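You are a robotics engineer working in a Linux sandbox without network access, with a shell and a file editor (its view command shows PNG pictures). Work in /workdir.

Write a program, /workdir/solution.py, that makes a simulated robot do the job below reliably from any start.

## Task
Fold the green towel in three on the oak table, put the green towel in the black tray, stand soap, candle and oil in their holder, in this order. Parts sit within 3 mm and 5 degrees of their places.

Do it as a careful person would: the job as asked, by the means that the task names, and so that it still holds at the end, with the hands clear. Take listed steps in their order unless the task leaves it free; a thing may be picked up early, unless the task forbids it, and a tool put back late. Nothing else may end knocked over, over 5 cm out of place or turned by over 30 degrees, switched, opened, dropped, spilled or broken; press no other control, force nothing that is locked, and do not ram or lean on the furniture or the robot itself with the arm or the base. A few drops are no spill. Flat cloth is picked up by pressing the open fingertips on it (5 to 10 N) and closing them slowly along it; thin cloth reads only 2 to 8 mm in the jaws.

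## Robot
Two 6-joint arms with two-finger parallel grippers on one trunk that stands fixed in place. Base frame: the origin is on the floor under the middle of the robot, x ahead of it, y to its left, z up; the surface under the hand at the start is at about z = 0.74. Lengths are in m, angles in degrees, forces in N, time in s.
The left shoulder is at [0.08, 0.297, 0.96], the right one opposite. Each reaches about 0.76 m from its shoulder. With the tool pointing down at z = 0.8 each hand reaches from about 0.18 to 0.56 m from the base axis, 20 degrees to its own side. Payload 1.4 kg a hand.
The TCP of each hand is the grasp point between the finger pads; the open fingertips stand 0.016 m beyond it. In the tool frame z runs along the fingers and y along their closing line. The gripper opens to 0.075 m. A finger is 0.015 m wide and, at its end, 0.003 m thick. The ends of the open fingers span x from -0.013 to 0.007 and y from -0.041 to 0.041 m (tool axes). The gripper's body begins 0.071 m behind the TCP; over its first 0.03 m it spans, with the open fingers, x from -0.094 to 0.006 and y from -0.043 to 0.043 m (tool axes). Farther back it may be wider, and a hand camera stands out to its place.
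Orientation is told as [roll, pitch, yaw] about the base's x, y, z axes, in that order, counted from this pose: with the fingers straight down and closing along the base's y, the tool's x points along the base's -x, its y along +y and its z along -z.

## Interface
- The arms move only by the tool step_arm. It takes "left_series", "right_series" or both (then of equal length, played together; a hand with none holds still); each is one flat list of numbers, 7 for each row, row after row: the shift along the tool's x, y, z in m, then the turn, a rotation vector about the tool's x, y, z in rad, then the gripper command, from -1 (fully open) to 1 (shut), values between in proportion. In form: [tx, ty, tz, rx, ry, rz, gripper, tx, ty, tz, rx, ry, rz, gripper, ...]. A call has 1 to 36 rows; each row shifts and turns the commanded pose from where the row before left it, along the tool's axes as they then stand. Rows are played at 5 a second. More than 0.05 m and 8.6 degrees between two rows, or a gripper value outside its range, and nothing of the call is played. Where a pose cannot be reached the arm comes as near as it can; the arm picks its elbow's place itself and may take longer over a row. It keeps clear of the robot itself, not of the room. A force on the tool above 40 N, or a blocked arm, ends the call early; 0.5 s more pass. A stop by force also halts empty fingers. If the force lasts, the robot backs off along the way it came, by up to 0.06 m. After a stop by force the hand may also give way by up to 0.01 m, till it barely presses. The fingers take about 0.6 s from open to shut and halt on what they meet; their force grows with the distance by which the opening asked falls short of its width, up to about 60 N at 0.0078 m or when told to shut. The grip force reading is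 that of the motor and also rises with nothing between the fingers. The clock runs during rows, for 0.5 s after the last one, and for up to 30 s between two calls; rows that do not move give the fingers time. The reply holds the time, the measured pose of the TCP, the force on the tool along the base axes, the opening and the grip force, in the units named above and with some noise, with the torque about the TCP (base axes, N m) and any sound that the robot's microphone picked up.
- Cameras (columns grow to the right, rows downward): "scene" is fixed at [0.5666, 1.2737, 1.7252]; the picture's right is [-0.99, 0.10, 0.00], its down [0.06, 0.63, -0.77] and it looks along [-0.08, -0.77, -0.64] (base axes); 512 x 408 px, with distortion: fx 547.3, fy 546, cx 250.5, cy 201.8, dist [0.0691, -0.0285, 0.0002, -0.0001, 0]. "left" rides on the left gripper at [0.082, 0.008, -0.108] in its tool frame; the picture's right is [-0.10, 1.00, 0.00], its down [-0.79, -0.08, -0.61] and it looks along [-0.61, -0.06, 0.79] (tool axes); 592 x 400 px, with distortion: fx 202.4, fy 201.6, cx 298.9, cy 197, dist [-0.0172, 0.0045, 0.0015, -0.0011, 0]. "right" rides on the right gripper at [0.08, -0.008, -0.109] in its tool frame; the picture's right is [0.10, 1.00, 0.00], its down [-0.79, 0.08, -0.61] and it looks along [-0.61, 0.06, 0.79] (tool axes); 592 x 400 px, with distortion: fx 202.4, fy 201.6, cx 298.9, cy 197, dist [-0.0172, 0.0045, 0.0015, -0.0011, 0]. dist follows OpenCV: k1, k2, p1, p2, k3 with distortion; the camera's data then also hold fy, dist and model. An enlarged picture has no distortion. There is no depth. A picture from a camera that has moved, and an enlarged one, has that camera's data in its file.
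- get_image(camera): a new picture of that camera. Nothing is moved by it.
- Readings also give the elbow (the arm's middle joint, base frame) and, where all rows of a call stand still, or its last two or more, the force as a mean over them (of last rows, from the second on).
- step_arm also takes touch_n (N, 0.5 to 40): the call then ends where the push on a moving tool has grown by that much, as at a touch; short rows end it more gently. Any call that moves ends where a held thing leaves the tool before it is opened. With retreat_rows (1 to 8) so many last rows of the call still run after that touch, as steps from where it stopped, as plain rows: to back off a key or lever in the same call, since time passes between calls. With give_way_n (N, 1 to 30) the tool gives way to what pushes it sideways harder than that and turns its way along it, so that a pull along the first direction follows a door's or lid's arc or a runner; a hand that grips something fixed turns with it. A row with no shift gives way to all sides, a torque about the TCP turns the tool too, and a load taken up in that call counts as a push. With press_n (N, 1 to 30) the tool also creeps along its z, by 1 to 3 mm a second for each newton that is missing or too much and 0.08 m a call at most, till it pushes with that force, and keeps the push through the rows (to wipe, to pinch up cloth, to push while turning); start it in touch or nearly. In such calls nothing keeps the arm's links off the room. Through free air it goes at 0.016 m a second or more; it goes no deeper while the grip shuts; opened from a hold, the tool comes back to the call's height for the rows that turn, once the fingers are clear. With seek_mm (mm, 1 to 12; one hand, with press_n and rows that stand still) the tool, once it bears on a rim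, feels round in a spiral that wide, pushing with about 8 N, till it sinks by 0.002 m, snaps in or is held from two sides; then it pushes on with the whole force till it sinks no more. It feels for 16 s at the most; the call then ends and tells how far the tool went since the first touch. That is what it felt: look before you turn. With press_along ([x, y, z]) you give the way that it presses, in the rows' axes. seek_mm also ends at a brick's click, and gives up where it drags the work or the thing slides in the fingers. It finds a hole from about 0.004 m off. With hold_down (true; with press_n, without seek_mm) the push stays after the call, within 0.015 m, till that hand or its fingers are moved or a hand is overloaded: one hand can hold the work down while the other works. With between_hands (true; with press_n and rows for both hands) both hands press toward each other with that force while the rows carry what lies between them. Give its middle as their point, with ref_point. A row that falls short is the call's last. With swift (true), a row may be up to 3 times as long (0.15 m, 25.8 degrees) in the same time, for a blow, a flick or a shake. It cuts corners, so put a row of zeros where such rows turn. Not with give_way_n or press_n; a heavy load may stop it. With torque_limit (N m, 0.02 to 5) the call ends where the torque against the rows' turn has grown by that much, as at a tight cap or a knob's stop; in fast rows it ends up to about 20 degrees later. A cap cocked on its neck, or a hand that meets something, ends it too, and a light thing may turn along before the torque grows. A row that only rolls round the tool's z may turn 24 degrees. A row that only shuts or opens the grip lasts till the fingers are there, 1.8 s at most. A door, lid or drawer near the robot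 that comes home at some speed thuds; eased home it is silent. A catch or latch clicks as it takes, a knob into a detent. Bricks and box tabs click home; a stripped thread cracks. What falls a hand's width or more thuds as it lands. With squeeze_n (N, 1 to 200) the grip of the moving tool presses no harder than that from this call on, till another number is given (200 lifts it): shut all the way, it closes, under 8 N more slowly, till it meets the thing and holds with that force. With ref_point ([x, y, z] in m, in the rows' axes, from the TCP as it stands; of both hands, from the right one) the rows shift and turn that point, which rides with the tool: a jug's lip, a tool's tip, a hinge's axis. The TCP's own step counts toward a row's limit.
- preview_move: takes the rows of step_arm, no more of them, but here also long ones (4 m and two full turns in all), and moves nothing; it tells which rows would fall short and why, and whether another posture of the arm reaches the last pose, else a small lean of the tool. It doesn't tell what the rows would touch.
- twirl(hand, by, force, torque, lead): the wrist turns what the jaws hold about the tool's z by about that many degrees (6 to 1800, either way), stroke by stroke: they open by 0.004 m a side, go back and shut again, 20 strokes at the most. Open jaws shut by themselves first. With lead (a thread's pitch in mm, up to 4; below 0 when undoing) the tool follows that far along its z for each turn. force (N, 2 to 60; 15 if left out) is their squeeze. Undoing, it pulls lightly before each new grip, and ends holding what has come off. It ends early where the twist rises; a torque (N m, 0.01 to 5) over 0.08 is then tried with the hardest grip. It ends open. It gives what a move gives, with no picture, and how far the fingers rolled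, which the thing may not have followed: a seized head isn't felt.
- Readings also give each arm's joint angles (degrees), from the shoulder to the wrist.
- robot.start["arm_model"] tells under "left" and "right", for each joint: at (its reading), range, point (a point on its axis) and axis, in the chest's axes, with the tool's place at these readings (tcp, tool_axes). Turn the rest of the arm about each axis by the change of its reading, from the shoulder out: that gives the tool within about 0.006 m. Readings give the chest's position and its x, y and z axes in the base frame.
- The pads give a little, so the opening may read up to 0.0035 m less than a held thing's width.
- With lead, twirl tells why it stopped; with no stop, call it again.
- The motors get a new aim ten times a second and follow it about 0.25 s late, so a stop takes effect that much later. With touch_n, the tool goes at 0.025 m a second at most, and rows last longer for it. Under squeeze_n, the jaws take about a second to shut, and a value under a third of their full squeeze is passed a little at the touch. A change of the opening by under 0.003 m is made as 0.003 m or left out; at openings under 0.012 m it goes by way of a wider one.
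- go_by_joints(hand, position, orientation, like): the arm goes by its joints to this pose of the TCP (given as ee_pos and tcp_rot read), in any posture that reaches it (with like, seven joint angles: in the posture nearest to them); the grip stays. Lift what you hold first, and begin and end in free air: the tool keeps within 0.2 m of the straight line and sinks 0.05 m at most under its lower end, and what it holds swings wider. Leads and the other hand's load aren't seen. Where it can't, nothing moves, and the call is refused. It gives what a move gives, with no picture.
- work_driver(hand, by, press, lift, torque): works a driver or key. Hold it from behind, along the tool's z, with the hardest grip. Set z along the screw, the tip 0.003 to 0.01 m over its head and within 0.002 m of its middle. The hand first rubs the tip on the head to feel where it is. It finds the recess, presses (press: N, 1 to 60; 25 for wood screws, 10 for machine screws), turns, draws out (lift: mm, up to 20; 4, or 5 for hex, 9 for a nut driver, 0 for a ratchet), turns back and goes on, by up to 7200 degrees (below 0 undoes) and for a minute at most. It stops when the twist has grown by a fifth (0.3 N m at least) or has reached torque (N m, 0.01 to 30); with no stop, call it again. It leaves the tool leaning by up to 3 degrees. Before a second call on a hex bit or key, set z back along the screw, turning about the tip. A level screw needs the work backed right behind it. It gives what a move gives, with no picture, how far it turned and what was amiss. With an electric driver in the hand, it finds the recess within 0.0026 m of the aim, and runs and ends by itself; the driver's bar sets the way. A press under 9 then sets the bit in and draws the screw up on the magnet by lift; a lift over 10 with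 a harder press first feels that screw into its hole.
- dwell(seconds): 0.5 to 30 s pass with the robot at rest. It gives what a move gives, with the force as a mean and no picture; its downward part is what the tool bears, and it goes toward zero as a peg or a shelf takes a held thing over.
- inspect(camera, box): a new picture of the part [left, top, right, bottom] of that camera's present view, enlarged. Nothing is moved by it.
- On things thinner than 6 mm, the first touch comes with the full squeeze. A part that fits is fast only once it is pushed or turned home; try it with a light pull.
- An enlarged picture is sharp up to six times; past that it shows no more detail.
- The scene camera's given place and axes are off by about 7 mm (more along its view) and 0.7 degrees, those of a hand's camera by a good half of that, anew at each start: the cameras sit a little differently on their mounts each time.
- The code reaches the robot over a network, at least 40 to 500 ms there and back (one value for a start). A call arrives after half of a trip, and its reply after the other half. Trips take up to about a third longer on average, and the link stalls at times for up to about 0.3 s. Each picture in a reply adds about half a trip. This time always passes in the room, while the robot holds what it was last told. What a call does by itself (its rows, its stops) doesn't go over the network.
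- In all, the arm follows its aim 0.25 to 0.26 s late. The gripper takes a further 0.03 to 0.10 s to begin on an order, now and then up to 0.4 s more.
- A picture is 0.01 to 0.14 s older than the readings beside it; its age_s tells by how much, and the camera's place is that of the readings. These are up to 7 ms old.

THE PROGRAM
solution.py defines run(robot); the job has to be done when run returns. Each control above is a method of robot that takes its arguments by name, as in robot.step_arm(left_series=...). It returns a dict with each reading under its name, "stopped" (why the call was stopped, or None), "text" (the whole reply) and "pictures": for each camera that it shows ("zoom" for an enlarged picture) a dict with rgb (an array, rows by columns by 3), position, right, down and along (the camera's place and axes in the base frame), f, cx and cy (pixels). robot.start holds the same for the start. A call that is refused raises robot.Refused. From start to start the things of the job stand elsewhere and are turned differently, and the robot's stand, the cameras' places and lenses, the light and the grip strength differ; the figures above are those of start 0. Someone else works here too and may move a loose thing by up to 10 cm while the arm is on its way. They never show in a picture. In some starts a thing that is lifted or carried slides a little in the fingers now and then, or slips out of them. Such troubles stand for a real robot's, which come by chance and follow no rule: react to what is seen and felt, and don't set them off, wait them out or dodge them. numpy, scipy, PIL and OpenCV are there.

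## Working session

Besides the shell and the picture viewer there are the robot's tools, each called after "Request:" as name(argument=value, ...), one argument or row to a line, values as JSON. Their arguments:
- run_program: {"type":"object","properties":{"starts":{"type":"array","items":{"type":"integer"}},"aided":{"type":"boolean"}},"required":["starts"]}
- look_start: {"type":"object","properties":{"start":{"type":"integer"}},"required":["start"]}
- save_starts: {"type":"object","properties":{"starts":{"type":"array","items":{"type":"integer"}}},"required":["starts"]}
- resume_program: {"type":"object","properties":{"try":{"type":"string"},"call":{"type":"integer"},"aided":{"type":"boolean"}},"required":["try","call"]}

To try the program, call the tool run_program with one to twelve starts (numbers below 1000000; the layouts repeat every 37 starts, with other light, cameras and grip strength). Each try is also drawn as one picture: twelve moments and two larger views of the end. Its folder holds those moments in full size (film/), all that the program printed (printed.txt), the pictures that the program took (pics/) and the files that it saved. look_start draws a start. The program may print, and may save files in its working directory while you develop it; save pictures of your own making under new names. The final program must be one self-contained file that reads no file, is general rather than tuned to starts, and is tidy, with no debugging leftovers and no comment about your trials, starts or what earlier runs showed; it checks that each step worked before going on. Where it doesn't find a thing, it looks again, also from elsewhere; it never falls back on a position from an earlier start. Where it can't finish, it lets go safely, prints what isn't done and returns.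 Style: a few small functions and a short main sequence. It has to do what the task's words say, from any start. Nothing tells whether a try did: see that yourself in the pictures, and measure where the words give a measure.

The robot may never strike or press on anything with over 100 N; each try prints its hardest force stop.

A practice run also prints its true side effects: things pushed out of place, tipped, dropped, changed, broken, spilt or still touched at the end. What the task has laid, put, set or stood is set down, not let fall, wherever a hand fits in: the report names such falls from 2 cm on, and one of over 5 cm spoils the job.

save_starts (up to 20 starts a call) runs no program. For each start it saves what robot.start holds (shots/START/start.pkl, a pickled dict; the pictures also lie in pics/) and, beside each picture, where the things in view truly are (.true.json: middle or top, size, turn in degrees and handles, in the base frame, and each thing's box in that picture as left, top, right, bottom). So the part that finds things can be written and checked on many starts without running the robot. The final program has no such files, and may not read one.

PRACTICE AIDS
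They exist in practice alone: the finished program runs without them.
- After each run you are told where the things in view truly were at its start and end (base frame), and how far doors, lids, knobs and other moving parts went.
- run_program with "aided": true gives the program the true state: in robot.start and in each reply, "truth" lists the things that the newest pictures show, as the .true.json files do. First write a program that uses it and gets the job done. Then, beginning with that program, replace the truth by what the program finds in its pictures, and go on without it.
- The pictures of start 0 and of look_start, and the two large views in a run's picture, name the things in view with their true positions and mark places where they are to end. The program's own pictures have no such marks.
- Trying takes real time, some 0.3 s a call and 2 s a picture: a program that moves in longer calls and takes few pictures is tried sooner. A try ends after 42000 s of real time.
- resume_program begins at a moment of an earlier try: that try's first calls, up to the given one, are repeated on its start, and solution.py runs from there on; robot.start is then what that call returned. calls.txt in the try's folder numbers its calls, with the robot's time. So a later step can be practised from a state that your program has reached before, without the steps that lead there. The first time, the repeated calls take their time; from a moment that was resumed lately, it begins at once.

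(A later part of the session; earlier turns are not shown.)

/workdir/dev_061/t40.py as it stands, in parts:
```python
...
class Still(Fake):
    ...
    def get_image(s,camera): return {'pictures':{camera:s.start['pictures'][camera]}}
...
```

```bash
cd /workdir; sed -n 1860,2282p solution.py
```

```text
def lies_in_tray(cell):
    """Whether the towel is seen folded, with the tray all round it."""
    middle = cell.tray.middle
    plan = plan_round(cell, middle, [look_down(cell.right, middle - 0.06 * heading(cell.right.bearing(middle)))], 0.02)
    overhang = np.mean(outside(cell.tray.T, TRAY_SIZE, plan.grid[plan.mask]) > 0.005)
    return is_folded(plan, 0.047) and overhang < 0.01


# ---------------------------------------------------------------- handling the items

GRIP_HEIGHT = {"soap": 0.042, "candle": 0.04, "oil": 0.044}
RING_WIDTH = {"candle": 0.053, "oil": 0.04}
LIFT, SQUEEZE = 0.07, 30
Hold = namedtuple("Hold", "cost T width")
Transfer = namedtuple("Transfer", "cost arm pick place")


def strain(arm, T, opening, obstacles):
    """How awkward a pose is for picking or placing; infinite if it is out of reach or too near to something."""
    if abs(T[2, 1]) > 0.5 or T[2, 2] > -0.4 or not (arm.reaches(T, 7) and arm.reaches(shifted(T, LIFT * UP), 5)):
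        return np.inf
    gap = min(clearance(T, opening, obstacles), lowest_point(T) - TABLE + 0.003)
    if gap < 0.004:
        return np.inf
    q, slack = joints_for(arm.shoulder, T)
    return 3 * (1 + T[2, 2] + abs(T[2, 1])) + max(0, 1 - gap / 0.015) + max(0, 1 - slack / 25) + 0.05 * abs(q[5])


def blocks_view(T, point, obstacles):
    """Whether something stands between a hand's camera and a point."""
    sight = np.linspace(point, apply(T, CAMERA_PLACE), 12)[3:]
    return distance.cdist(sight, obstacles).min() < 0.012


def best_holds(cell, arm, item, T, spare):
    """For each kind of grip, the least awkward hold on an item in some pose, with the jaws so much wider than it."""
    holds, obstacles = {}, cell.obstacles(item)
    obstacles = obstacles[np.argsort(np.linalg.norm(obstacles - T[:3, 3], axis=1))[:700]]
    for yaw, tilt in product(range(0, 360, 90 if item.name == "soap" else 15), range(-90, 140, 5)):
        back = (0.011 if item.name == "soap" else 0.008) * (abs(tilt) > 40)
        grip = pose(GRIP_HEIGHT[item.name] * UP, tool(rad(yaw), rad(tilt))) @ pose(-back * UP)
        width = item.size[1 if yaw % 180 == 0 else 0]
        cost = strain(arm, T @ grip, min(width + spare, WIDEST), obstacles) + 0.7 * (width > 0.05) - min(tilt, 0) / 30
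        if cost < holds.get((tilt, width), [np.inf])[0]:
            cost += 0.4 * blocks_view(T @ grip, T[:3, 3], obstacles)
            holds[tilt, width] = min(holds.get((tilt, width), (np.inf,)), Hold(cost, T @ grip, width), key=lambda hold: hold[0])
    return holds


def best_transfer(cell, item, start, goal):
    """The best way to take an item from one pose to another with one grip; None if there is none."""
    choices = []
    for arm in cell.arms:
        if max(norm(T[:3, 3] - arm.shoulder) for T in (start, goal)) < 0.8:
            picks, places = best_holds(cell, arm, item, start, 0.025), best_holds(cell, arm, item, goal, 0.012)
            choices += [Transfer(picks[kind].cost + 1.5 * places[kind].cost, arm, picks[kind], places[kind])
                        for kind in picks if kind in places]
    return min(choices, key=lambda transfer: transfer.cost, default=None)


def seat_of(cell, item):
    return cell.holder.T @ pose([*SEATS[item.name], PLATE])


def free_places(cell, item, keep_lane_free):
    """Places on the table with room for an item, the handiest first."""
    places = plan_grid(pose([0.4, 0.2, TABLE]), 0.6, 0.03).reshape(-1, 3)
    room = np.minimum(distance.cdist(places[:, :2], np.vstack([cell.obstacles(item), cell.heap])[:, :2]).min(1),
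                      -outside(cell.table.T, TABLE_SIZE, places))
    depth = keep_lane_free * np.maximum(intrusion(cell, cell.lane, places) + 0.003, 0)
    good = (room > (item.size[0] / 2 + 0.02 if stands(item) else 0.07)) & (outside(cell.tray.T, TRAY_SIZE, places) > 0) & (depth < 0.05)
    reach = np.min([np.linalg.norm((places - arm.shoulder)[:, :2], axis=1) for arm in cell.arms], axis=0)
    cost = np.linalg.norm(places - item.middle, axis=1) + 2 * np.abs(reach - 0.4) - 5 * np.minimum(room, 0.085) + 40 * depth
    return [places[i] for i in np.argsort(cost) if good[i] and 0.2 < reach[i] < 0.6][:25]


def way_aside(cell, item, keep_lane_free):
    """A transfer that stands an item on a free place, if possible one from which it can go on to its seat."""
    transfers = []
    for place, yaw in product(free_places(cell, item, keep_lane_free), rad(range(0, 180 if item.name == "soap" else 1, 45))):
        T = upright(place, cell.left.bearing(place) + yaw)
        transfer = best_transfer(cell, item, item.T, T)
        if transfer and best_transfer(cell, item, T, seat_of(cell, item)):
            return transfer
        transfers += [transfer] if transfer else []
        if keep_lane_free and len(transfers) > 11:
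            break
    return transfers[0] if transfers else None


def way_round(cell, item):
    """A transfer that lays a fallen item down so that it can be stood up from there."""
    for place, arm, side in product(free_places(cell, item, False), cell.arms, (-1, 1)):
        yaw = arm.bearing(place) + side * np.pi / 2
        if best_transfer(cell, item, lying(item, place, yaw), upright(place, yaw + np.pi / 2)):
            transfer = best_transfer(cell, item, item.T, lying(item, place, yaw))
            if transfer:
                return transfer
    return None


def grasp(arm, T, width):
    """Go down to a hold and close the jaws on something of a known width."""
    move({arm: [shifted(T, rise * UP) for rise in (0.035, 0.005)]}, step=0.02)
    settle(arm, T, 0.0015)
    if norm((arm.T - T)[:3, 3]) > 0.007:
        raise Failed("the hand does not get down to its hold")
    play({arm: [(arm.read, 0)] * 3}, squeeze_n=SQUEEZE)
    if abs(arm.width - width) > 0.006:
        raise Failed("the fingers close on something else or on nothing")


def pick(cell, item, transfer):
    """Look at an item from just above its hold, and take it; returns its pose in the hand."""
    arm, hold, before = transfer.arm, transfer.pick, item.T
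    grip, arm.opening = inverse(before) @ hold.T, WIDEST
    park(arm.other)
    travel({arm: shifted(hold.T, LIFT * UP)}, rest=2)
    view = close_view(cell, arm, item)
    share = sharpen(item, view)
    if share < LEAST_MATCH[item.name] - 0.05 or norm((item.T - before)[:3, 3]) > 0.015:
        raise Failed(f"the {item.name} is not where it was")
    if item.name != "soap" and item.T[2, 2] > 0.5:
        item.T = pose(item.T[:3, 3], before[:3, :3])
    arm.opening = min(hold.width + 0.025, WIDEST)
    grasp(arm, item.T @ grip, hold.width)
    held = inverse(arm.T) @ item.T
    return shifted(held, [0, -apply(held, GRIP_HEIGHT[item.name] * UP)[1], 0])


def bring(cell, arm, item, held, T):
    """Carry a held item to a pose, low over the table and rising over what is in the way."""
    obstacles = np.vstack([cell.obstacles(item), cell.heap])

    def lifted(U):
        for rise in np.arange(0, 0.2, 0.01):
            V = shifted(U, rise * UP)
            load = apply(V @ held, item.own_skin)
            if (min(load[:, 2].min(), lowest_point(V)) > TABLE + 0.018 and clearance(V, arm.width, obstacles) > 0.012
                    and distance.cdist(load * [1, 1, 0.6], obstacles * [1, 1, 0.6]).min() > 0.018):
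                break
        return V

    goal = T @ inverse(held)
    ends = lifted(shifted(arm.T, 0.02 * UP)), lifted(goal)
    move({arm: [shifted(arm.T, 0.015 * UP)]}, step=0.01)
    stations = [lifted(arm.eased(U)) for U in arm.arc(ends[1], ends[0], 24)]
    heights = ndimage.maximum_filter1d([U[2, 3] for U in [ends[0]] + stations], 3)
    stations = [arm.raised(shifted(U, (z - U[2, 3]) * UP), TABLE) for U, z in zip([ends[0]] + stations, heights)]
    move({arm: stations + [goal]}, step=0.025, rest=2)
    item.T = arm.T @ held


def has_slid(cell, item, before, after):
    """Whether the edges of a held item have shifted between two views from the hand that holds it."""
    shown = ~(after.hidden | hidden_by_items(cell, item, after, 0.008))
    where = after.cover(item.points, 2) & shown
    old, new = (shown * np.minimum(np.linalg.norm(np.gradient(np.log(cv2.merge(view.smooth) + 0.05), axis=(0, 1)), axis=(0, 3)), 0.12)
                for view in (before, after))
    likeness, shift = max((np.corrcoef(old[where], np.roll(new, rows, 0)[where])[0, 1], rows) for rows in range(-12, 13))
    return likeness < 0.3 or abs(shift) > 2


def look_at_holder(cell, arm):
    """Make sure with a hand's camera, or else the scene camera, that the holder is where it was, and make its pose more exact."""
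    before = cell.holder.T
    for camera in (arm, cell.scene):
        view = close_view(cell, camera, cell.holder, 0.02)
        likeness = fit_holder(cell.holder, view, (0.003, 0.003, 0.003 * (camera is arm), 0.02))
        if likeness > 0.5:
            cell.holder.T = blend(before, cell.holder.T, 0.7 if camera is arm else 1)
            return
        cell.holder.T = before
    raise Failed("the holder is not where it was")


def likeliest_offset(misses):
    """Where the seat most likely is, given the offsets at which an item has landed on its rim."""
    spots = plan_grid(pose(0), 0.008, 0.0005).reshape(-1, 3)
    chance = np.exp(-(spots ** 2).sum(1) / 0.004 ** 2)
    for miss in misses:
        chance *= 1 - 0.9 * np.exp(-((spots - at(miss, 0)) ** 2).sum(1) / 0.0016 ** 2)
    return spots[np.argmax(chance)]


def tap(arm, T):
    """Press a held item down toward a pose, with a wiggle if it catches halfway; returns where it ends, from that pose."""
    press([arm], 4, [0] * 15)
    if 0.003 < (arm.T - T)[2, 3] < 0.007:
        press([arm], 6, [0] * 12, wiggle=0.002)
    return (arm.T - T)[:3, 3]


def feel_in(arm, T):
    """Lower a held item into a pose; where it lands on the rim, lift it and try a little to the side."""
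    aim, drift, ends = np.zeros(3), np.zeros(3), []
    for _ in range(20):
        settle(arm, shifted(T, at(aim - drift, 0.019)), 0.0007)
        above = (arm.T - T)[:3, 3]
        ends.append(tap(arm, T))
        floor = max(0.0035, max(end[2] for end in ends) - 0.0085)
        if ends[-1][2] < floor:
            return
        aim = next((end for end in ends[-3:] if end[2] < floor), likeliest_offset(ends))
        drift += (ends[-1] - above - drift) / min(len(ends) + 0.3, 3)
        move({arm: [shifted(arm.T, 0.016 * UP)]}, step=0.01)
    raise Failed("the item does not go into its seat")


def release(arm):
    set_jaws([arm], min(arm.width + 0.012, WIDEST), 3, squeeze_n=200)
    move({arm: [shifted(arm.T, 0.02 * UP), arm.raised(shifted(arm.T, LIFT * UP), TABLE)]}, step=0.02)


def set_on_table(cell, arm, item, held, T):
    bring(cell, arm, item, held, shifted(T, 0.02 * UP))
    press([arm], 3, [0] * 22)
    item.T = pose(at(apply(arm.T, held[:3, 3]), T[2, 3]), T[:3, :3])
    release(arm)


def set_aside(cell, item, keep_lane_free):
    transfer = way_aside(cell, item, keep_lane_free) or not stands(item) and way_round(cell, item)
    if not transfer:
        raise Failed(f"the {item.name} is out of reach")
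    goal = transfer.place.T @ inverse(transfer.pick.T) @ item.T
    set_on_table(cell, transfer.arm, item, pick(cell, item, transfer), goal)


def is_seen(cell, camera, item):
    view = close_view(cell, camera, item)
    return top_shows(item, view) > 0.6


def prepare_transfer(cell, item):
    """Set an item down elsewhere, if need be, till one grip takes it to its seat; returns that transfer."""
    for _ in range(4):
        transfer = stands(item) and best_transfer(cell, item, item.T, seat_of(cell, item))
        if transfer:
            return transfer
        set_aside(cell, item, False)
    raise Failed(f"the {item.name} cannot be brought to its seat")


def stand_in_holder(cell, item):
    transfer = prepare_transfer(cell, item)
    arm, origin = transfer.arm, item.T
    place = inverse(cell.holder.T) @ transfer.place.T @ inverse(transfer.pick.T) @ item.T
    held, first_view = pick(cell, item, transfer), arm.look()
    try:
        bring(cell, arm, item, held, shifted(cell.holder.T @ place, 0.04 * UP))
        if has_slid(cell, item, first_view, arm.look()):
            held = held @ pose(-0.012 * UP)
            raise Failed(f"the {item.name} has slid in the fingers")
        look_at_holder(cell, arm)
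        feel_in(arm, cell.holder.T @ place @ inverse(held))
    except Failed:
        if abs(arm.width - transfer.pick.width) < 0.006:
            set_on_table(cell, arm, item, held, origin)
        raise
    release(arm)
    item.T = cell.holder.T @ place
    seen = is_seen(cell, arm, item)
    park(arm)
    if not (seen or is_seen(cell, cell.scene, item)):
        raise Failed(f"the {item.name} does not stand in its seat")
    cell.seated[item] = place


def seating_strain(cell, T):
    """How awkward the worst seat is to fill, with the holder in some pose."""
    poses, costs = {thing: thing.T for thing in cell.things.values()}, []
    cell.holder.T = T
    for item in cell.items:
        item.T = seat_of(cell, item)
        costs.append(min([hold.cost for arm in cell.arms for hold in best_holds(cell, arm, item, item.T, 0.012).values()] + [9]))
    for thing in poses:
        thing.T = poses[thing]
    return norm(np.square(costs)) ** 0.5


def make_room(cell, points):
    """Set aside the items that stand near some points."""
    cell.heap = points[points[:, 2] < TABLE + 0.1]
    try:
        for item in cell.items:
            if distance.cdist(item.skin, points).min() < 0.015:
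                set_aside(cell, item, False)
    finally:
        cell.heap = points[:0]


def handy_pose(cell, arm):
    """Where the holder is best filled: where it stood, unless its seats are at the very end of the reach there."""
    home = cell.homes.get(cell.holder, cell.holder.T)
    if seating_strain(cell, home) < 2.8:
        return home
    poses = (shifted(home, -way * heading(arm.bearing(home[:3, 3]))) @ upright(0, yaw) for way in (0.04, 0.13) for yaw in rad((0, 20, -20)))
    return min(poses, key=lambda T: seating_strain(cell, T) + 30 * norm((T - home)[:3, 3]))


def draw_holder_near(cell):
    """Take the holder by a ring and slide it to where it is best filled, if it does not stand there."""
    holder, arm = cell.holder, nearest_arm(cell, cell.holder.middle)
    name = min(RING_WIDTH, key=lambda name: norm(apply(holder.T, [*SEATS[name], 0]) - arm.shoulder))
    T, goal = arm.leaning(apply(holder.T, [*SEATS[name], PLATE + 0.008]), slack=10), handy_pose(cell, arm)
    if T is None or norm((goal - holder.T)[:3, 3]) < 0.02:
        return
    cell.homes.setdefault(holder, holder.T)
    grip = inverse(holder.T) @ T
    make_room(cell, np.vstack([apply(goal, holder.own_skin), apply(goal @ grip, ENVELOPE), apply(T, ENVELOPE)]))
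    arm.opening = RING_WIDTH[name] + 0.012
    travel({arm: shifted(T, 0.05 * UP)}, rest=2)
    look_at_holder(cell, arm)
    grasp(arm, holder.T @ grip, RING_WIDTH[name])
    move({arm: [pose(at(goal[:3, 3], holder.T[2, 3]), goal[:3, :3]) @ grip]}, step=0.008, rest=2)
    release(arm)
    survey(cell, [holder])
    if norm((goal - holder.T)[:3, 3]) > 0.02:
        raise Failed("the holder has not come along")


def examine(cell, item):
    """Find an item by its colour, and see from close by whether it stands or has fallen over, and how."""
    before = item.middle
    survey(cell, [item], roughly=True)
    arm, views = nearest_arm(cell, item.middle), [close_view(cell, cell.scene, item, 0.06)]
    spot_item(item, look_down(arm, item.middle, 0.2), cell.table)
    views.insert(0, close_view(cell, arm, item, 0.06))
    fit = fit_fallen(item, views, unit(at(item.middle - before, 0)))
    if fit < 0.6:
        raise Failed(f"the {item.name} cannot be made out")


def find_items(cell, closely):
    """Find the holder and the items that are not in it yet; after trouble, look at those from close by."""
    loose = [item for item in cell.items if item not in cell.seated]
    for item in loose if closely else ():
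        examine(cell, item)
    survey(cell, ([] if closely else loose) + [cell.holder])
    for item, place in cell.seated.items():
        item.T = cell.holder.T @ place


# ---------------------------------------------------------------- the job

def clear_lane(cell, again):
    """Choose where to fold, and set the items that stand there aside."""
    if again:
        find_items(cell, True)
    plan = find_towel(cell)
    cell.lane, cell.heap = choose_lane(cell), plan.grid[::6, ::6][plan.mask[::6, ::6]] + 0.04 * UP
    for item in sorted(cell.items, key=lambda item: -item.middle[1]):
        if intrusion(cell, cell.lane, item.middle) > 0:
            set_aside(cell, item, True)
    cell.heap = cell.heap[:0]


def do_towel(cell, again):
    """Fold the towel, unless it still lies folded from the last try, and put it in the tray."""
    try:
        plan = find_towel(cell) if cell.folded else None
        cell.folded = cell.folded and is_folded(plan) and outside(cell.tray.T, TRAY_SIZE, plan.outline).min() > 0
        T = plan.box[0] if cell.folded else fold_towel(cell, again)
        cell.folded = True
        draw_tray_out(cell)
        lay_in_tray(cell, lift_folded(cell, T))
        if not lies_in_tray(cell):
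            raise Failed("the towel does not lie folded in the tray")
    except Failed:
        put_down(cell)
        raise


def do_item(cell, again):
    """Stand the next of the items in the holder."""
    find_items(cell, again)
    if not cell.seated:
        draw_holder_near(cell)
    stand_in_holder(cell, cell.items[len(cell.seated)])


def put_back(cell, again):
    """Push the tray and the holder back to where they stood, if they have been slid far from there."""
    def is_away(thing):
        park(*cell.arms)
        if thing is cell.tray:
            tray_has_moved(cell)
        else:
            survey(cell, [thing])
        return norm((thing.T - cell.homes[thing])[:2, 3]) > 0.044 or norm(turn_between(thing.T, cell.homes[thing])) > rad(27)

    for thing in filter(is_away, cell.homes):
        shove(cell, thing, cell.homes[thing])
        if is_away(thing):
            raise Failed(f"the {thing.name} is not back in its place")


def persist(cell, step, tries):
    """Try a step till it works, opening the hands after each failure; returns whether it has worked."""
    for attempt in range(tries):
        try:
            step(cell, attempt > 0)
            return True
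        except Failed as trouble:
            print("Trouble:", trouble)
            set_jaws(cell.arms, WIDEST, squeeze_n=200)
    return False


def run(robot):
    cell = Cell(robot)
    steps = [(get_bearings, 3, "find the things"), (clear_lane, 5, "make room for the towel"),
             (do_towel, 12, "fold the towel in three and put it in the tray"),
             *((do_item, 6, f"stand the {name} in the holder") for name in ITEMS)]
    while steps and persist(cell, *steps[0][:2]):
        steps.pop(0)
    if not persist(cell, put_back, 3):
        print("Not done: put back what was slid aside")
    persist(cell, lambda cell, again: park(*cell.arms), 2)
    for _, _, words in steps:
        print("Not done:", words)
```

```bash
cd /workdir; grep -n -i "force\|stopp" runs/061_start2006/calls.txt | head; wc -l runs/061_start2006/calls.txt; tail -75 runs/061_start2006/calls.txt | cut -c1-170; ls runs/061_start2006/film; cat dev/final.sh; cat dev/pics.py; python -m pyflakes solution.py; python -m vulture solution.py 2>&1 | head
```

```text
346 runs/061_start2006/calls.txt
272 490.8 s get_image
273 490.9 s inspect
274 492.3 s step_arm
275 493.3 s step_arm
276 495.6 s step_arm
277 495.7 s get_image
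278 496.7 s step_arm
279 500.4 s step_arm
280 500.4 s get_image
281 501.5 s step_arm
282 505.1 s step_arm
283 510.1 s step_arm
284 511.7 s step_arm
285 513.0 s step_arm
286 515.2 s step_arm
287 519.4 s step_arm
288 519.5 s get_image
289 519.6 s inspect
290 519.7 s inspect
291 519.8 s get_image
292 519.9 s inspect
293 524.2 s step_arm
294 524.2 s get_image
295 524.3 s get_image
296 524.4 s inspect
297 530.0 s step_arm
298 530.1 s get_image
299 530.9 s inspect
300 536.1 s step_arm
301 536.1 s get_image
302 536.2 s inspect
303 537.7 s step_arm
304 538.6 s step_arm
305 541.0 s step_arm
306 541.1 s get_image
307 542.1 s step_arm
308 545.7 s step_arm
309 545.8 s get_image
310 545.9 s get_image
311 546.0 s inspect
312 547.5 s step_arm
313 551.1 s step_arm
314 553.5 s step_arm
315 554.9 s step_arm
316 555.0 s get_image
317 555.1 s inspect
318 559.7 s step_arm
319 559.8 s get_image
320 559.9 s inspect
321 563.8 s step_arm
322 565.0 s step_arm
323 566.0 s step_arm
324 571.6 s step_arm
325 572.9 s step_arm
326 576.1 s step_arm
327 576.2 s get_image
328 576.3 s inspect
329 576.4 s get_image
330 577.3 s inspect
331 582.2 s step_arm
332 583.4 s step_arm
333 586.7 s step_arm
334 588.1 s step_arm
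335 593.1 s step_arm
336 593.2 s get_image
337 593.3 s inspect
338 593.4 s get_image
339 594.2 s inspect
340 599.2 s step_arm
341 600.4 s step_arm
342 604.6 s step_arm
343 605.9 s step_arm
344 611.1 s step_arm
345 611.2 s get_image
346 612.0 s inspect
00_0s.png
01_50s.png
02_98s.png
03_145s.png
04_205s.png
05_289s.png
06_343s.png
07_435s.png
08_510s.png
09_560s.png
10_576s.png
11_612s.png
#!/bin/bash
cd /workdir; cat dev/p[0-9]_*.py | grep -v ' #D$' > solution.py; python -m py_compile solution.py
python /workdir/dev/undef.py; python -m pyflakes solution.py 2>/dev/null; wc solution.py
import sys,glob,os
from PIL import Image, ImageDraw
# usage: pics.py w cols run:start:from-to[:camera] ...
w,cols=int(sys.argv[1]),int(sys.argv[2]);fs=[]
for a in sys.argv[3:]:
    r,s,n,*c=a.split(':');lo,hi=(list(map(int,n.split('-')))*2)[:2] if '-' not in n else map(int,n.split('-'))
    fs+=[f for f in sorted(glob.glob('/workdir/runs/%s_start%s/pics/*.png'%(r.zfill(3),s))) if lo<=int(os.path.basename(f).split('_')[0])<=hi and (not c or c[0] in f)]
h=int(w*0.75);W=Image.new('RGB',(w*min(cols,len(fs)),h*-(-len(fs)//cols)))
for k,f in enumerate(fs):
    im=Image.open(f).convert('RGB');s=min(w/im.width,h/im.height);im=im.resize((int(im.width*s),int(im.height*s)),Image.LANCZOS);ImageDraw.Draw(im).text((3,3),f.split('/')[3][4:].replace('start','s')+' '+os.path.basename(f)[:-4],fill=(255,255,0));W.paste(im,(w*(k%cols),h*(k//cols)))
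W.save('/workdir/tmp/a.png');print(W.size)
python3.13: No module named vulture
python3.13: No module named pyflakes
```

View /workdir/runs/061_start2006/film.png

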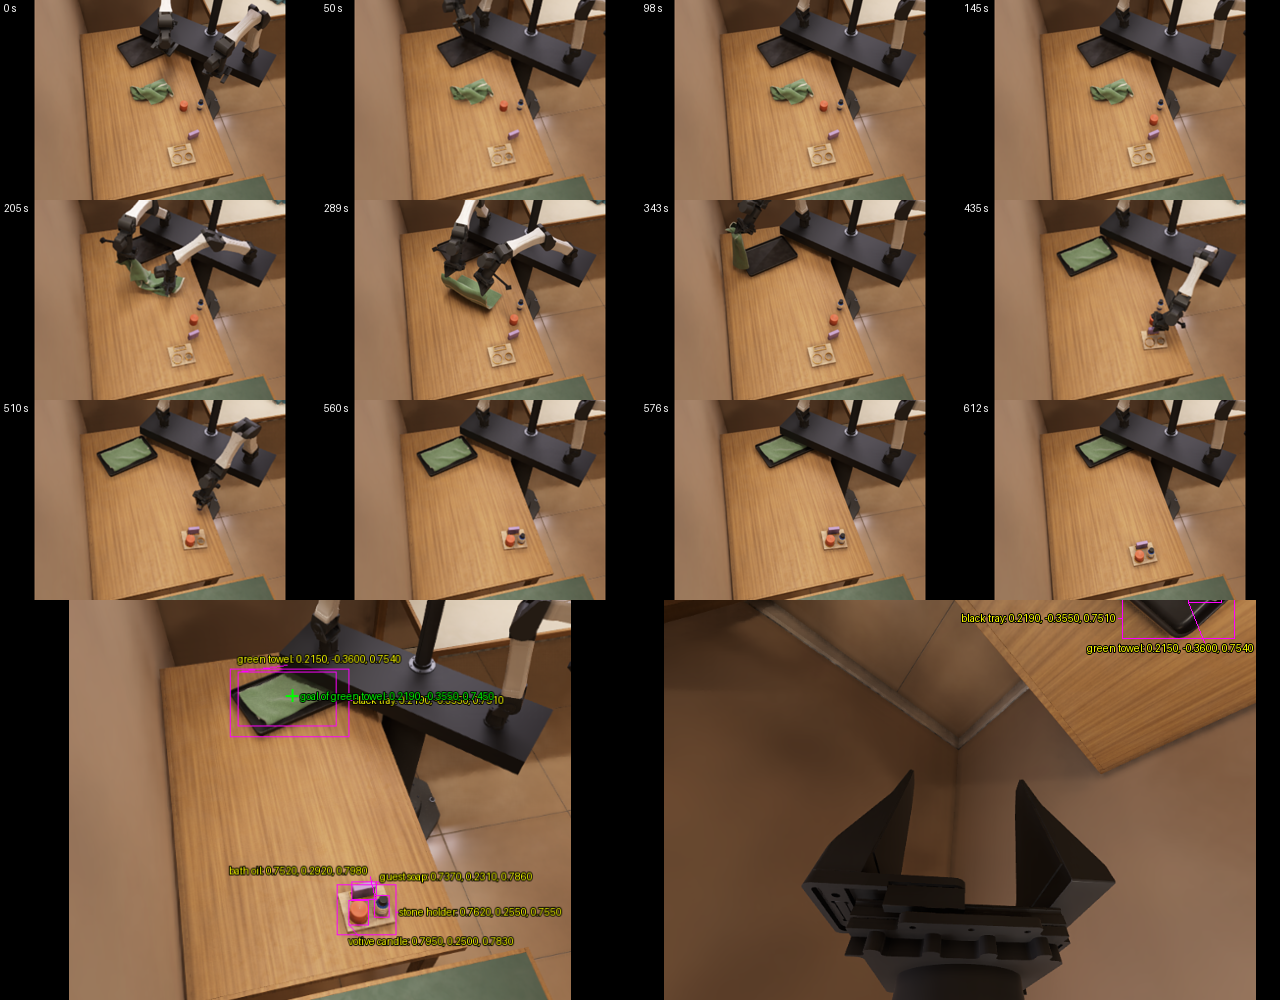

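```bash
cd /workdir; cat > solution.py <<'EOF'
def run(robot):
    print(robot.start["text"])
    print(robot.dwell(seconds=1)["text"])
    robot.get_image(camera="left")
    robot.get_image(camera="scene")
EOF
grep -n "#D$" dev/p*.py | cut -c1-200; grep -n "TRAY_FLOOR\|TRAY_RIM" dev/*.py | cut -c1-120 | head; cat dev/undef.py
```

```text
dev/p1_arm.py:268:        log('OFF', round(short, 3)) #D
dev/p4_cell.py:126:            log('find', thing.name, whole.source.name, round(share, 2), round(shown, 2)); dump(cell, 'find', close, thing) #D
dev/p4_cell.py:169:    log("misfit", misfit, [round(1000 * norm(thing.middle - place)) for thing, place in places.items()]) #D
dev/p5_towel.py:24:        self.views = views #D
dev/p5_towel.py:244:        show_plan(cell, plan, 'close', [tip.point]) #D
dev/p5_towel.py:248:        log('P', arm.name[0], attempt, round(1000 * arm.width, 1), 't', round(np.degrees(np.arccos(-T[2, 2]))), 'w', round(np.degrees(wrap(yaw_of(T) - azimuth(tip.inward), np.pi)))
dev/p5_towel.py:267:    log('S', round(1000 * span), grips(cell)) #D
dev/p5_towel.py:301:    log('SLIDE', arm.name, start[:2], goal[:2], round(arm.tip[2] - TABLE, 3)) #D
dev/p5_towel.py:359:    show_plan(cell, plan, 'heap', [tip.point]) #D
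dev/p5_towel.py:365:    show_plan(cell, plan, 'trail', [tip.point]); log('END', tip.point[:2].round(2), round(np.degrees(azimuth(tip.inward))), round(tip.bluntness, 2), corner_error(cell, tip.point)) 
dev/p5_towel.py:377:    corners(cell, 'dangle', left.tip - 0.28 * UP, 0.42); log('LONG', 0.55, (left.tip[2] - corners(cell)[:, 2]).round(2)) #D
dev/p5_towel.py:381:    show_plan(cell, plan, 'trail', [tip.point]); log('END', tip.point[:2].round(2), round(np.degrees(azimuth(tip.inward))), round(tip.bluntness, 2), corner_error(cell, tip.point)) 
dev/p5_towel.py:397:    corners(cell, 'diag', way[0] + [0.05, -0.2, -0.1], 0.36) #D
dev/p5_towel.py:410:        show_plan(cell, plan, 'flaps', [tip.point for tip in tips][:1]) #D
dev/p5_towel.py:411:        if cell.extra.pop('spoil', 0): break #D
dev/p5_towel.py:424:        log('TURNED') #D
dev/p5_towel.py:438:            log('AGAIN'); log('WHY', sys.exc_info()[1]) #D
dev/p7_fold.py:72:    log('PEG', [round(1000 * a.width, 1) for a in cell.arms], round(norm(points[0] - points[1]), 3), 'tilt', [round(np.degrees(np.arccos(-T[2, 2]))) for T in poses.values()], grips(c
dev/p7_fold.py:95:    corners(cell, 'hang', apply(cell.lane, [0.16, 0, 0.24]), 0.4); log('HANG', in_lane(cell)) #D
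dev/p7_fold.py:106:    show_plan(cell, plan, 'near', [tip.point for tip in tips if tip]) #D
dev/p7_fold.py:110:    log('SWAP', round(length, 3), round(span, 3), [round(t.bluntness, 2) for t in tips], round(np.degrees(np.arccos(tips[0].inward @ tips[1].inward)))) #D
dev/p7_fold.py:128:        show_plan(cell, plan, 'open') #D
dev/p7_fold.py:132:        log('STRIPE', (inverse(cell.lane) @ stripe)[:2, 3], round(np.degrees(azimuth(stripe[:3, 0]))), apply(inverse(stripe), np.r_[outer, inner])[:, 1], in_lane(cell)) #D
dev/p7_fold.py:146:        corners(cell, 'hang2', apply(cell.lane, [0.05, 0, 0.2]), 0.3); log('HANG', in_lane(cell)) #D
dev/p7_fold.py:150:        show_plan(cell, plan, 'first', [edge[:3, 3]]); log('FIRST', round(length, 3), (inverse(cell.lane) @ edge)[:2, 3], in_lane(cell)) #D
dev/p7_fold.py:164:    save_state(cell, 'open') #D
dev/p7_fold.py:169:    show_plan(cell, plan, 'pack'); corners(cell, 'packside', plan.box[0][:3, 3], 0.25); log('PACK', plan.box[1], round(plan.area / plan.box[1].prod(), 2), pack_truth(cell)) #D
dev/p7_fold.py:201:    handshot(arm, 'shove') #D
dev/p7_fold.py:203:    handshot(arm, 'shove'); log('SHOVE', thing.name, (goal - thing.T)[:2, 3], [round(np.degrees(np.arccos(-T[2, 2]))) for T in path], round(np.degrees(yaw_of(path[0])))) #D
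dev/p7_fold.py:217:        log('DRAWN', true_error(cell, cell.tray), cell.tray.middle) #D
dev/p7_fold.py:243:    show_plan(cell, plan, 'scoop', [end[:3, 3]]); log('GAP', round(gap, 3)) #D
dev/p7_fold.py:248:    log('END', round(1000 * arm.width, 1), 'left' if end[1, 0] < 0 else 'right'); handshot(arm, 'end') #D
dev/p7_fold.py:260:            log('OVER', u, h, TRAY_LEAN + tilt, swing, short) #D
dev/p7_fold.py:271:    log('TRAYFIT', round(share, 2), (cell.tray.T - before)[:2, 3]) #D
dev/p7_fold.py:287:    corners(cell, 'over', arm.tip - 0.13 * UP, 0.3) #D
dev/p7_fold.py:297:    show_plan(cell, plan, 'tray'); corners(cell, 'side', cell.tray.middle, 0.25); log('TRAY', plan.box[1], round(plan.area / plan.box[1].prod(), 2), round(overhang, 3), pack_truth(c
dev/p8_items.py:115:    show_fit(view, [item], 'pick'); log('pick', round(share, 2), (1000 * (item.T - before)[:2, 3]).round(1)); dump(cell, 'pick', view, item) #D
dev/p8_items.py:156:    log('load', round(likeness, 2), shift); shot(np.hstack([img8(v.rgb * (0.5 + 0.5 * shown[..., None]))[100:320, 220:380] for v in (before, after)]), 'held') #D
dev/p8_items.py:166:        show_fit(view, [cell.holder], 'seat'); log('holder', round(likeness, 2), (1000 * (cell.holder.T - before)[:3, 3]).round(1), camera.name, 'true', true_error(cell, cell.holde
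dev/p8_items.py:188:        log('wiggled') #D
dev/p8_items.py:199:        log('tap', (1000 * above).round(1), (1000 * ends[-1]).round(1)) #D
dev/p8_items.py:226:    log('ASIDE', item.name, transfer.arm.name, item.T[:2, 3], goal[:2, 3], 'tilt', round(np.degrees(np.arccos(-transfer.place.T[2, 2])))) #D
dev/p8_items.py:232:    show_fit(view, [item], 'placed'); log('SEATED', camera.name, round(top_shows(item, view), 2), true_in_holder(cell, item)); dump(cell, 'placed', view, item) #D
dev/p8_items.py:249:    log('PLAN', item.name, arm.name, 'tilt', round(np.degrees(np.arccos(-transfer.place.T[2, 2]))), transfer.place.width, round(transfer.cost, 2)) #D
dev/p8_items.py:298:    log('STRAIN', round(seating_strain(cell, home), 2)) #D
dev/p8_items.py:319:    handshot(arm, 'ring') #D
dev/p8_items.py:323:    log('DRAWN', (goal - cell.homes[holder])[:2, 3], (holder.T - goal)[:2, 3], np.degrees(turn_between(goal, holder.T))[2], round(seating_strain(cell, holder.T), 2)) #D
dev/p8_items.py:336:    [(show_fit(v, [item], 'examine'), dump(cell, 'examine', v, item)) for v in views]; log('examine', item.name, round(fit, 2), item.T[:3, 2].round(2), true_error(cell, item)) #D
dev/p8_items.py:347:    log('SURVEY', true_error(cell, cell.holder)) #D
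dev/p9_main.py:11:    log('LANE', cell.lane[:2, 3], round(np.degrees(azimuth(cell.lane[:3, 0])))) #D
dev/p9_main.py:16:    save_state(cell, 'clear') #D
dev/p9_main.py:26:        cell.extra['pack'] = T; save_state(cell, 'pack') #D
dev/p9_main.py:32:        log('TROUBLE', sys.exc_info()[1]); corners(cell, 'fail', [0.45, 0, 0.8], 0.5) #D
dev/p9_main.py:53:        log('AWAY', thing.name, (thing.T - cell.homes[thing])[:2, 3], np.degrees(turn_between(thing.T, cell.homes[thing]))[2], true_error(cell, thing)) #D
dev/p9_main.py:70:            log('FAILED', trouble, [x.name for x in traceback.extract_tb(trouble.__traceback__)][1:]) #D
dev/p9_main.py:72:            save_state(cell, 'fail') #D
dev/p0_core.py:15:TRAY_FLOOR, TRAY_RIM = TABLE + 0.005, TABLE + 0.022
dev/x11.py:50:    tray = cell.tray.T @ upright(0, np.pi * (cell.tray.T[0, 0] < 0)); tray[2, 3] = TRAY_FLOOR
import re,builtins,ast
src=open('/workdir/solution.py').read(); t=ast.parse(src)
defined=set(dir(builtins))
for n in ast.walk(t):
    if isinstance(n,(ast.FunctionDef,ast.ClassDef)): defined.add(n.name)
    elif isinstance(n,ast.Name) and isinstance(n.ctx,ast.Store): defined.add(n.id)
    elif isinstance(n,ast.arg): defined.add(n.arg)
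    elif isinstance(n,ast.alias): defined.add(n.asname or n.name)
    elif isinstance(n,ast.ExceptHandler) and n.name: defined.add(n.name)
u={n.id for n in ast.walk(t) if isinstance(n,ast.Name) and n.id not in defined}
if u: print('UNDEFINED',u)
```

Request:
resume_program(
  try="061_start2006",
  call=333,
)

```text
start 2006: the program ran to its end; ended at 589 s after 3 calls; force stops 1, the hardest at 40 N; side effects: gs soap is still touched; picture: runs/062_start2006/film.png
truly, at the start (base frame, m): green towel middle [0.514, -0.101, 0.768], its own corners [[0.476, 0.019, 0.748], [0.55, -0.053, 0.743], [0.563, -0.237, 0.743], [0.589, -0.06, 0.743]], 19% lying open; oak table top [0.534, -0.152, 0.74], turned 45.0 degrees; guest tray top [0.209, -0.346, 0.745], turned -117.0 degrees; stone holder middle [0.771, 0.251, 0.755], turned 135.0 degrees; guest soap middle [0.642, 0.251, 0.77], turned 148.0 degrees; votive candle middle [0.506, 0.114, 0.767], turned -49.0 degrees; bath oil middle [0.453, 0.194, 0.782], turned 94.0 degrees; black tray middle [0.209, -0.346, 0.751], turned -117.0 degrees
truly, at the end (base frame, m): green towel middle [0.215, -0.36, 0.754], its own corners [[0.118, -0.237, 0.756], [0.372, -0.376, 0.752], [0.325, -0.494, 0.772], [0.06, -0.375, 0.771]], 36% lying open; oak table top [0.534, -0.152, 0.74], turned 45.0 degrees; guest tray top [0.219, -0.355, 0.745], turned -117.0 degrees; stone holder middle [0.672, 0.262, 0.755], turned 130.0 degrees; guest soap middle [0.645, 0.24, 0.786], turned 130.0 degrees; votive candle middle [0.705, 0.254, 0.783], turned 55.0 degrees; bath oil middle [0.666, 0.3, 0.798], turned 127.0 degrees; black tray middle [0.219, -0.355, 0.751], turned -117.0 degrees
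time: 586.7
left_ee_pos: [0.6114, 0.2622, 0.7605]
left_tcp_rot: [2.7, -28.5, 2.7]
left_ft_force: [2.1, 0.1, 6.3]
left_wrist_torque: [-0.2, 0.13, -0.08]
left_grip_width: 0.0745
left_grip_force: 0.1
left_joint angles: [5.3, 59.6, 0.0, 67.7, 24.7, 96.5, 7.1]
left_elbow: [0.307, 0.277, 1.0941]
right_ee_pos: [0.0209, -0.556, 1.0323]
right_tcp_rot: [-0.4, -19.8, -100.2]
right_ft_force: [-0.7, -0.6, -0.5]
right_wrist_torque: [-0.02, -0.02, -0.03]
right_grip_width: 0.075
right_grip_force: 0.1
right_joint angles: [-98.3, -10.3, 0.0, 101.9, 68.7, 91.0, 1.8]
right_elbow: [0.0642, -0.2731, 1.22]
left joints allow a turn about the tool's z of: [130.0, -110.0]
chest position: [-0.0003, -0.0, 0.96]
chest axes: [[1.0, 0.0, 0.0002], [0.0, 1.0, 0.0], [-0.0002, 0.0, 1.0]]
stops so far: 1, the hardest at 40 N
stopped in row 14 (left hand): the force on the tool passed its limit at 40 N (the readings are from after the stop); the commanded pose is now the measured one
time: 588.3
left_ee_pos: [0.6114, 0.2623, 0.7605]
left_tcp_rot: [2.7, -28.5, 2.7]
left_ft_force: [2.7, 0.2, 7.4]
left_mean force: [2.66, 0.21, 6.31]
left_wrist_torque: [-0.19, 0.07, -0.11]
left_grip_width: 0.0745
left_grip_force: 0.0
left_joint angles: [5.3, 59.6, 0.0, 67.8, 24.7, 96.5, 7.1]
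left_elbow: [0.307, 0.277, 1.0941]
right_ee_pos: [0.0209, -0.556, 1.0323]
right_tcp_rot: [-0.4, -19.8, -100.2]
right_ft_force: [-0.5, -0.4, 0.7]
right_mean force: [-0.36, -0.83, 0.58]
right_wrist_torque: [-0.04, 0.0, 0.01]
right_grip_width: 0.075
right_grip_force: 0.1
right_joint angles: [-98.3, -10.3, 0.0, 101.9, 68.7, 91.0, 1.7]
right_elbow: [0.0642, -0.2731, 1.22]
chest position: [-0.0003, -0.0, 0.96]
chest axes: [[1.0, 0.0, 0.0002], [0.0, 1.0, 0.0], [-0.0002, 0.0, 1.0]]
stops so far: 1, the hardest at 40 N
```

```bash
cd /workdir; cp solution_061.py solution.py; ls runs/062_start2006/pics; python dev/pics.py 640 2 62:2006:0-999; sed -n 175,206p dev/p7_fold.py; sed -n 44,62p dev/p9_main.py
```

```text
378_left.json
378_left.png
379_scene.json
379_scene.png
(1280, 480)
def tray_frame(cell):
    """The tray's pose with x along it, away from the robot."""
    return cell.tray.T @ upright(0, np.pi * (cell.tray.T[0, 0] < 0))


def pushing_pose(arm, touch, least):
    """A pose with the fingertips level along the y axis of another, leaning outward by at least some degrees; None out of reach."""
    yaw = arm.bearing(touch[:3, 3]) + wrap(azimuth(touch[:3, 0]) - arm.bearing(touch[:3, 3]), np.pi)
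    poses = (pose(at(touch[:3, 3], TABLE + 0.011), tool(yaw, tilt)) @ pose(-TIP * UP) for tilt in rad(range(least, 48, 2)))
    return next(filter(arm.reaches, poses), None)


def shove(cell, thing, goal, inside=False):
    """Slide a flat thing to a pose with the open fingertips, set against its side or inside its rim."""
    arm, sign = nearest_arm(cell, thing.middle), 1 if inside else -1
    way = upright(thing.middle, azimuth((goal - thing.T)[:3, 3]))
    rails = (apply(way, [[sign * u, side * WIDEST / 2, 0] for u in np.arange(0, 0.25, 0.002)]) for side in (1, -1))
    touch = edge_frame(*(rail[np.argmax(outside(thing.T, thing.size, rail) > -0.006 * sign)] for rail in rails))
    ends = shifted(touch, -0.022 * way[:3, 0]), goal @ inverse(thing.T) @ touch
    path = [pushing_pose(arm, blend(*ends, share), 40 * bool(thing.load)) for share in np.linspace(0, 1, 8)]
    path = [T for T in path if T is not None]
    if len(path) < 6 or min(clearance(T, WIDEST, cell.obstacles(thing, *thing.load)) for T in path) < 0.005:
        raise Failed(f"there is no room to push the {thing.name}")
    arm.opening = WIDEST
    travel({arm: shifted(path[0], 0.03 * UP)})
    settle(arm, path[0], 0.002)
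    handshot(arm, 'shove') #D
    move({arm: path}, step=0.008, rest=2)
    handshot(arm, 'shove'); log('SHOVE', thing.name, (goal - thing.T)[:2, 3], [round(np.degrees(np.arccos(-T[2, 2]))) for T in path], round(np.degrees(yaw_of(path[0])))) #D
    back = shifted(arm.T, -0.012 * way[:3, 0])
    move({arm: [back, shifted(back, 0.04 * UP)]}, step=0.015)
    thing.T = goal

def put_back(cell, again):
    """Push the tray and the holder back to where they stood, if they have been slid far from there."""
    def is_away(thing):
        park(*cell.arms)
        if thing is cell.tray:
            tray_has_moved(cell)
        else:
            survey(cell, [thing])
        log('AWAY', thing.name, (thing.T - cell.homes[thing])[:2, 3], np.degrees(turn_between(thing.T, cell.homes[thing]))[2], true_error(cell, thing)) #D
        return norm((thing.T - cell.homes[thing])[:2, 3]) > 0.044 or norm(turn_between(thing.T, cell.homes[thing])) > rad(27)

    for thing in filter(is_away, cell.homes):
        shove(cell, thing, cell.homes[thing])
        if is_away(thing):
            raise Failed(f"the {thing.name} is not back in its place")


def persist(cell, step, tries):
```

View /workdir/tmp/a.png

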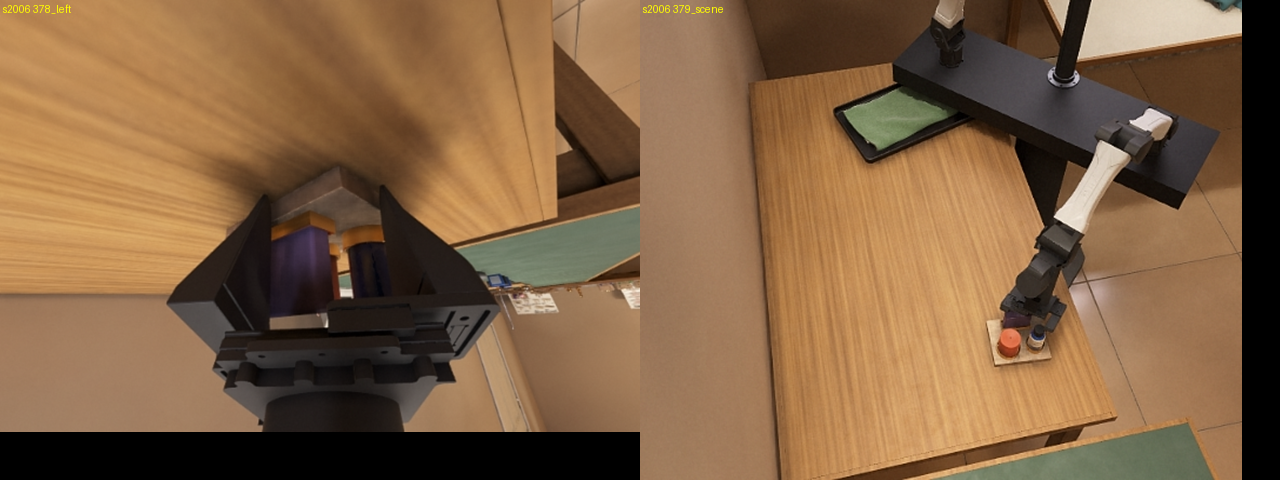

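```bash
cd /workdir; cat dev/build.sh; for f in dev/x2[0-4].py; do echo "== $f"; cat $f | cut -c1-200; done; grep -l SHOVE runs/*/log.txt 2>/dev/null | tr '\n' ' '; grep -h "SHOVE\|AWAY" runs/05[5-9]*/log.txt 2>/dev/null | cut -c1-160 | tail -30
```

```text
#!/bin/bash
cd /workdir; cat dev/p[0-9]_*.py dev/dbg.py dev/$1.py > solution.py; python -m py_compile solution.py
python /workdir/dev/undef.py
== dev/x20.py
def experiment(robot):
    cell = quick_cell(robot)
    if persist(cell, clear_lane, 4) and persist(cell, do_towel, 10):
        save_state(cell, 'towel')
        while len(cell.seated) < 3 and persist(cell, do_item, 5): pass
    save_state(cell, 'filled'); persist(cell, put_back, 3)
    park(*cell.arms); cell.scene.look()
    log('RESULT', [true_in_holder(cell, cell.things[n]) for n in ITEMS], pack_truth(cell), in_tray(cell))
== dev/x21.py
def row(arm, T): return [float(v) for v in [*apply(inverse(arm.read), T[:3, 3]), *turn_between(arm.read, T), 1 - 2 * 0.045 / WIDEST]]
def experiment(robot):
    cell = Cell(robot); cell.extra = {}; L, R = cell.arms
    rng = np.random.default_rng(1); out = []
    park(L, R)
    def rand(arm, lo, hi, tilt=50, twist=110):
        while True:
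            p = rng.uniform(lo, hi); b = arm.bearing(p)
            T = pose(p, tool(b + rad(rng.uniform(-twist, twist)), rad(rng.uniform(-15, tilt)), b + rad(rng.uniform(-60, 60))))
            if arm.slack(T) > 3: return T
    def ask(goals):
        rows = {}
        for arm, T in goals.items():
            last, rows[arm.name + '_series'] = arm.read, []
            for U in arm.arc(T, arm.read)[3::4][:-1] + [T]:
                rows[arm.name + '_series'] += [float(v) for v in [*apply(inverse(last), U[:3, 3]), *turn_between(last, U), -0.2]]; last = U
        try: r = robot.r.preview_move(**rows)
        except robot.Refused as e: r = {'text': 'REFUSED ' + str(e)}
        out.append(({a.name: T for a, T in goals.items()}, {a.name: a.read for a in cell.arms}, {k: v for k, v in r.items() if k != 'pictures'}))
    def body_gap(T):
        hand = L.balls(T)[10:]; return (np.linalg.norm(np.maximum(np.abs(hand[:, :3]) - BODY, 0), axis=1) - hand[:, 3]).min()
    while len(out) < 1300:
        T = rand(L, [0.13, -0.25, 0.755], [0.42, 0.62, 0.83 if len(out) % 3 else 1.1], 60)
        if -0.05 < body_gap(T) < 0.04: ask({L: T})
    while len(out) < 2200:
        a = rand(L, [0.25, -0.2, 0.76], [0.62, 0.25, 0.85 if len(out) % 2 else 1.1], 40)
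        b = rand(R, np.minimum(a[:3, 3] + [-0.25, -0.35, -0.0], [0.4, 0, 1]), a[:3, 3] + [0.1, -0.02, 0.2 if len(out) % 2 else 0.05], 35)
        if -0.035 < gap_between({L: a, R: b}) < 0.05 and L.reaches(a, 0) and R.reaches(b, 0): ask({L: a, R: b})
    pickle.dump(out, open('previews.pkl', 'wb'))
== dev/x22.py
def lay_down(cell, item, n):
    for place in free_places(cell, item, False):
        for k in range(4):
            goal = lying(item, place, rad(20 + 90 * (k + n // 3)))
            transfer = best_transfer(cell, item, item.T, goal)
            if transfer:
                goal = transfer.place.T @ inverse(transfer.pick.T) @ item.T
                log('LAY', item.name, place[:2], goal[:3, 2].round(2)); return set_on_table(cell, transfer.arm, item, pick(cell, item, transfer), goal)
    log('NOLAY', item.name)
def experiment(robot):
    cell = quick_cell(robot); n = start_number(robot)
    plan = find_towel(cell)
    cell.lane, cell.heap = choose_lane(cell), plan.grid[::6, ::6][plan.mask[::6, ::6]] + 0.04 * UP
    attempt(lay_down, cell, cell.items[n % 3], n); set_jaws(cell.arms, WIDEST, squeeze_n=200); park(*cell.arms); save_state(cell, 'laid')
    while len(cell.seated) < 3 and persist(cell, do_item, 5): pass
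    park(*cell.arms); cell.scene.look()
    log('RESULT', [true_in_holder(cell, cell.things[n]) for n in ITEMS])
== dev/x23.py
def crumple(cell, rng):
    plan = find_towel(cell); pts = plan.grid[ndimage.binary_erosion(plan.mask, iterations=12)]
    for _ in range(50):
        p = pts[rng.integers(len(pts))]; arm = nearest_arm(cell, p); park(arm.other)
        T = pinch_pose(cell, arm, p + 0.01 * UP, rng.uniform(0, 3.14), 30)
        if T is not None: break
    travel({arm: arm.raised(T, CLEAR)}); pinch({arm: T}, 0.05)
    place = heap_place(cell); d = rng.uniform(-0.06, 0.06, 2)
    carry({arm: [at(arm.tip, TABLE + 0.25), *(place + [[*(-d), 0.35], [*d, 0.05]])]}, {arm: arm.bearing(place) + rng.uniform(-1.5, 1.5)})
    let_go(arm); log('CRUMPLE')
def experiment(robot):
    cell = quick_cell(robot); rng = np.random.default_rng(int(1e6 * cell.scene.first[0, 3]) + SEED)
    persist(cell, clear_lane, 4)
    def step(cell, again):
        try: fold_towel(cell)
        except Failed:
            log('TROUBLE', sys.exc_info()[1]); corners(cell, 'fail', [0.45, 0, 0.8], 0.5); put_down(cell); raise
    for i in range(7):
        log('TRY', i)
        if persist(cell, step, 1):
            log('GOOD')
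            if i < 6: persist(cell, lambda cell, again: crumple(cell, rng), 2)
    park(*cell.arms)
SEED = 0
== dev/x24.py
def crumple(cell, rng):
    plan = find_towel(cell); pts = plan.grid[ndimage.binary_erosion(plan.mask, iterations=12)]
    for _ in range(50):
        p = pts[rng.integers(len(pts))]; arm = nearest_arm(cell, p); park(arm.other)
        T = pinch_pose(cell, arm, p + 0.01 * UP, rng.uniform(0, 3.14), 30)
        if T is not None: break
    travel({arm: arm.raised(T, CLEAR)}); pinch({arm: T}, 0.05)
    place = heap_place(cell); d = rng.uniform(-0.06, 0.06, 2)
    carry({arm: [at(arm.tip, TABLE + 0.25), *(place + [[*(-d), 0.35], [*d, 0.05]])]}, {arm: arm.bearing(place) + rng.uniform(-1.5, 1.5)})
    let_go(arm); log('CRUMPLE')
def experiment(robot):
    cell = quick_cell(robot); rng = np.random.default_rng(int(1e6 * cell.scene.first[0, 3]) + SEED)
    persist(cell, clear_lane, 4)
    def step(cell, again):
        try: fold_towel(cell, i > 0)
        except Failed:
            log('TROUBLE', sys.exc_info()[1]); corners(cell, 'fail', [0.45, 0, 0.8], 0.5); put_down(cell); raise
    for i in range(5):
        log('TRY', i)
        if persist(cell, step, 1):
            log('GOOD')
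            if i < 4: persist(cell, lambda cell, again: crumple(cell, rng), 2)
    park(*cell.arms)
SEED = 0
runs/051_start304/log.txt runs/051_start45/log.txt runs/051_start8/log.txt runs/052_start119/log.txt runs/052_start156/log.txt runs/052_start304/log.txt runs/052_start45/log.txt runs/052_start82/log.txt runs/053_start119/log.txt runs/053_start156/log.txt runs/053_start304/log.txt runs/053_start8/log.txt runs/053_start82/log.txt runs/054_start156/log.txt runs/054_start193/log.txt runs/054_start8/log.txt runs/054_start82/log.txt runs/056_start415/log.txt SHOVE tray [ 0.142 -0.076] [0, 0, 0, 0, 0, 0, 0, 4] -28
AWAY tray [ 0.141 -0.07 ] -0.03797431728828255 [ 1.8 -2.4  0.  -0. ]
SHOVE tray [-0.141  0.07 ] [12, 6, 0, 0, 0, 0, 0, 0] -28
AWAY tray [ 0.016 -0.008] 0.499214879613585 [ 2.8 -0.1  0.   0. ]
AWAY holder [-0.111  0.015] 2.672390667818874 [0.2 0.6 0.  0.3]
SHOVE holder [ 0.111 -0.015] [40, 40, 40, 40, 40, 40, 40, 44] 2
AWAY holder [-0.013  0.007] -1.9293176696607495 [ 0.8 -0.2  0.  -0.1]
AWAY holder [-0.027 -0.01 ] -11.755063142887149 [-0.5  1.2  0.   0.3]
```

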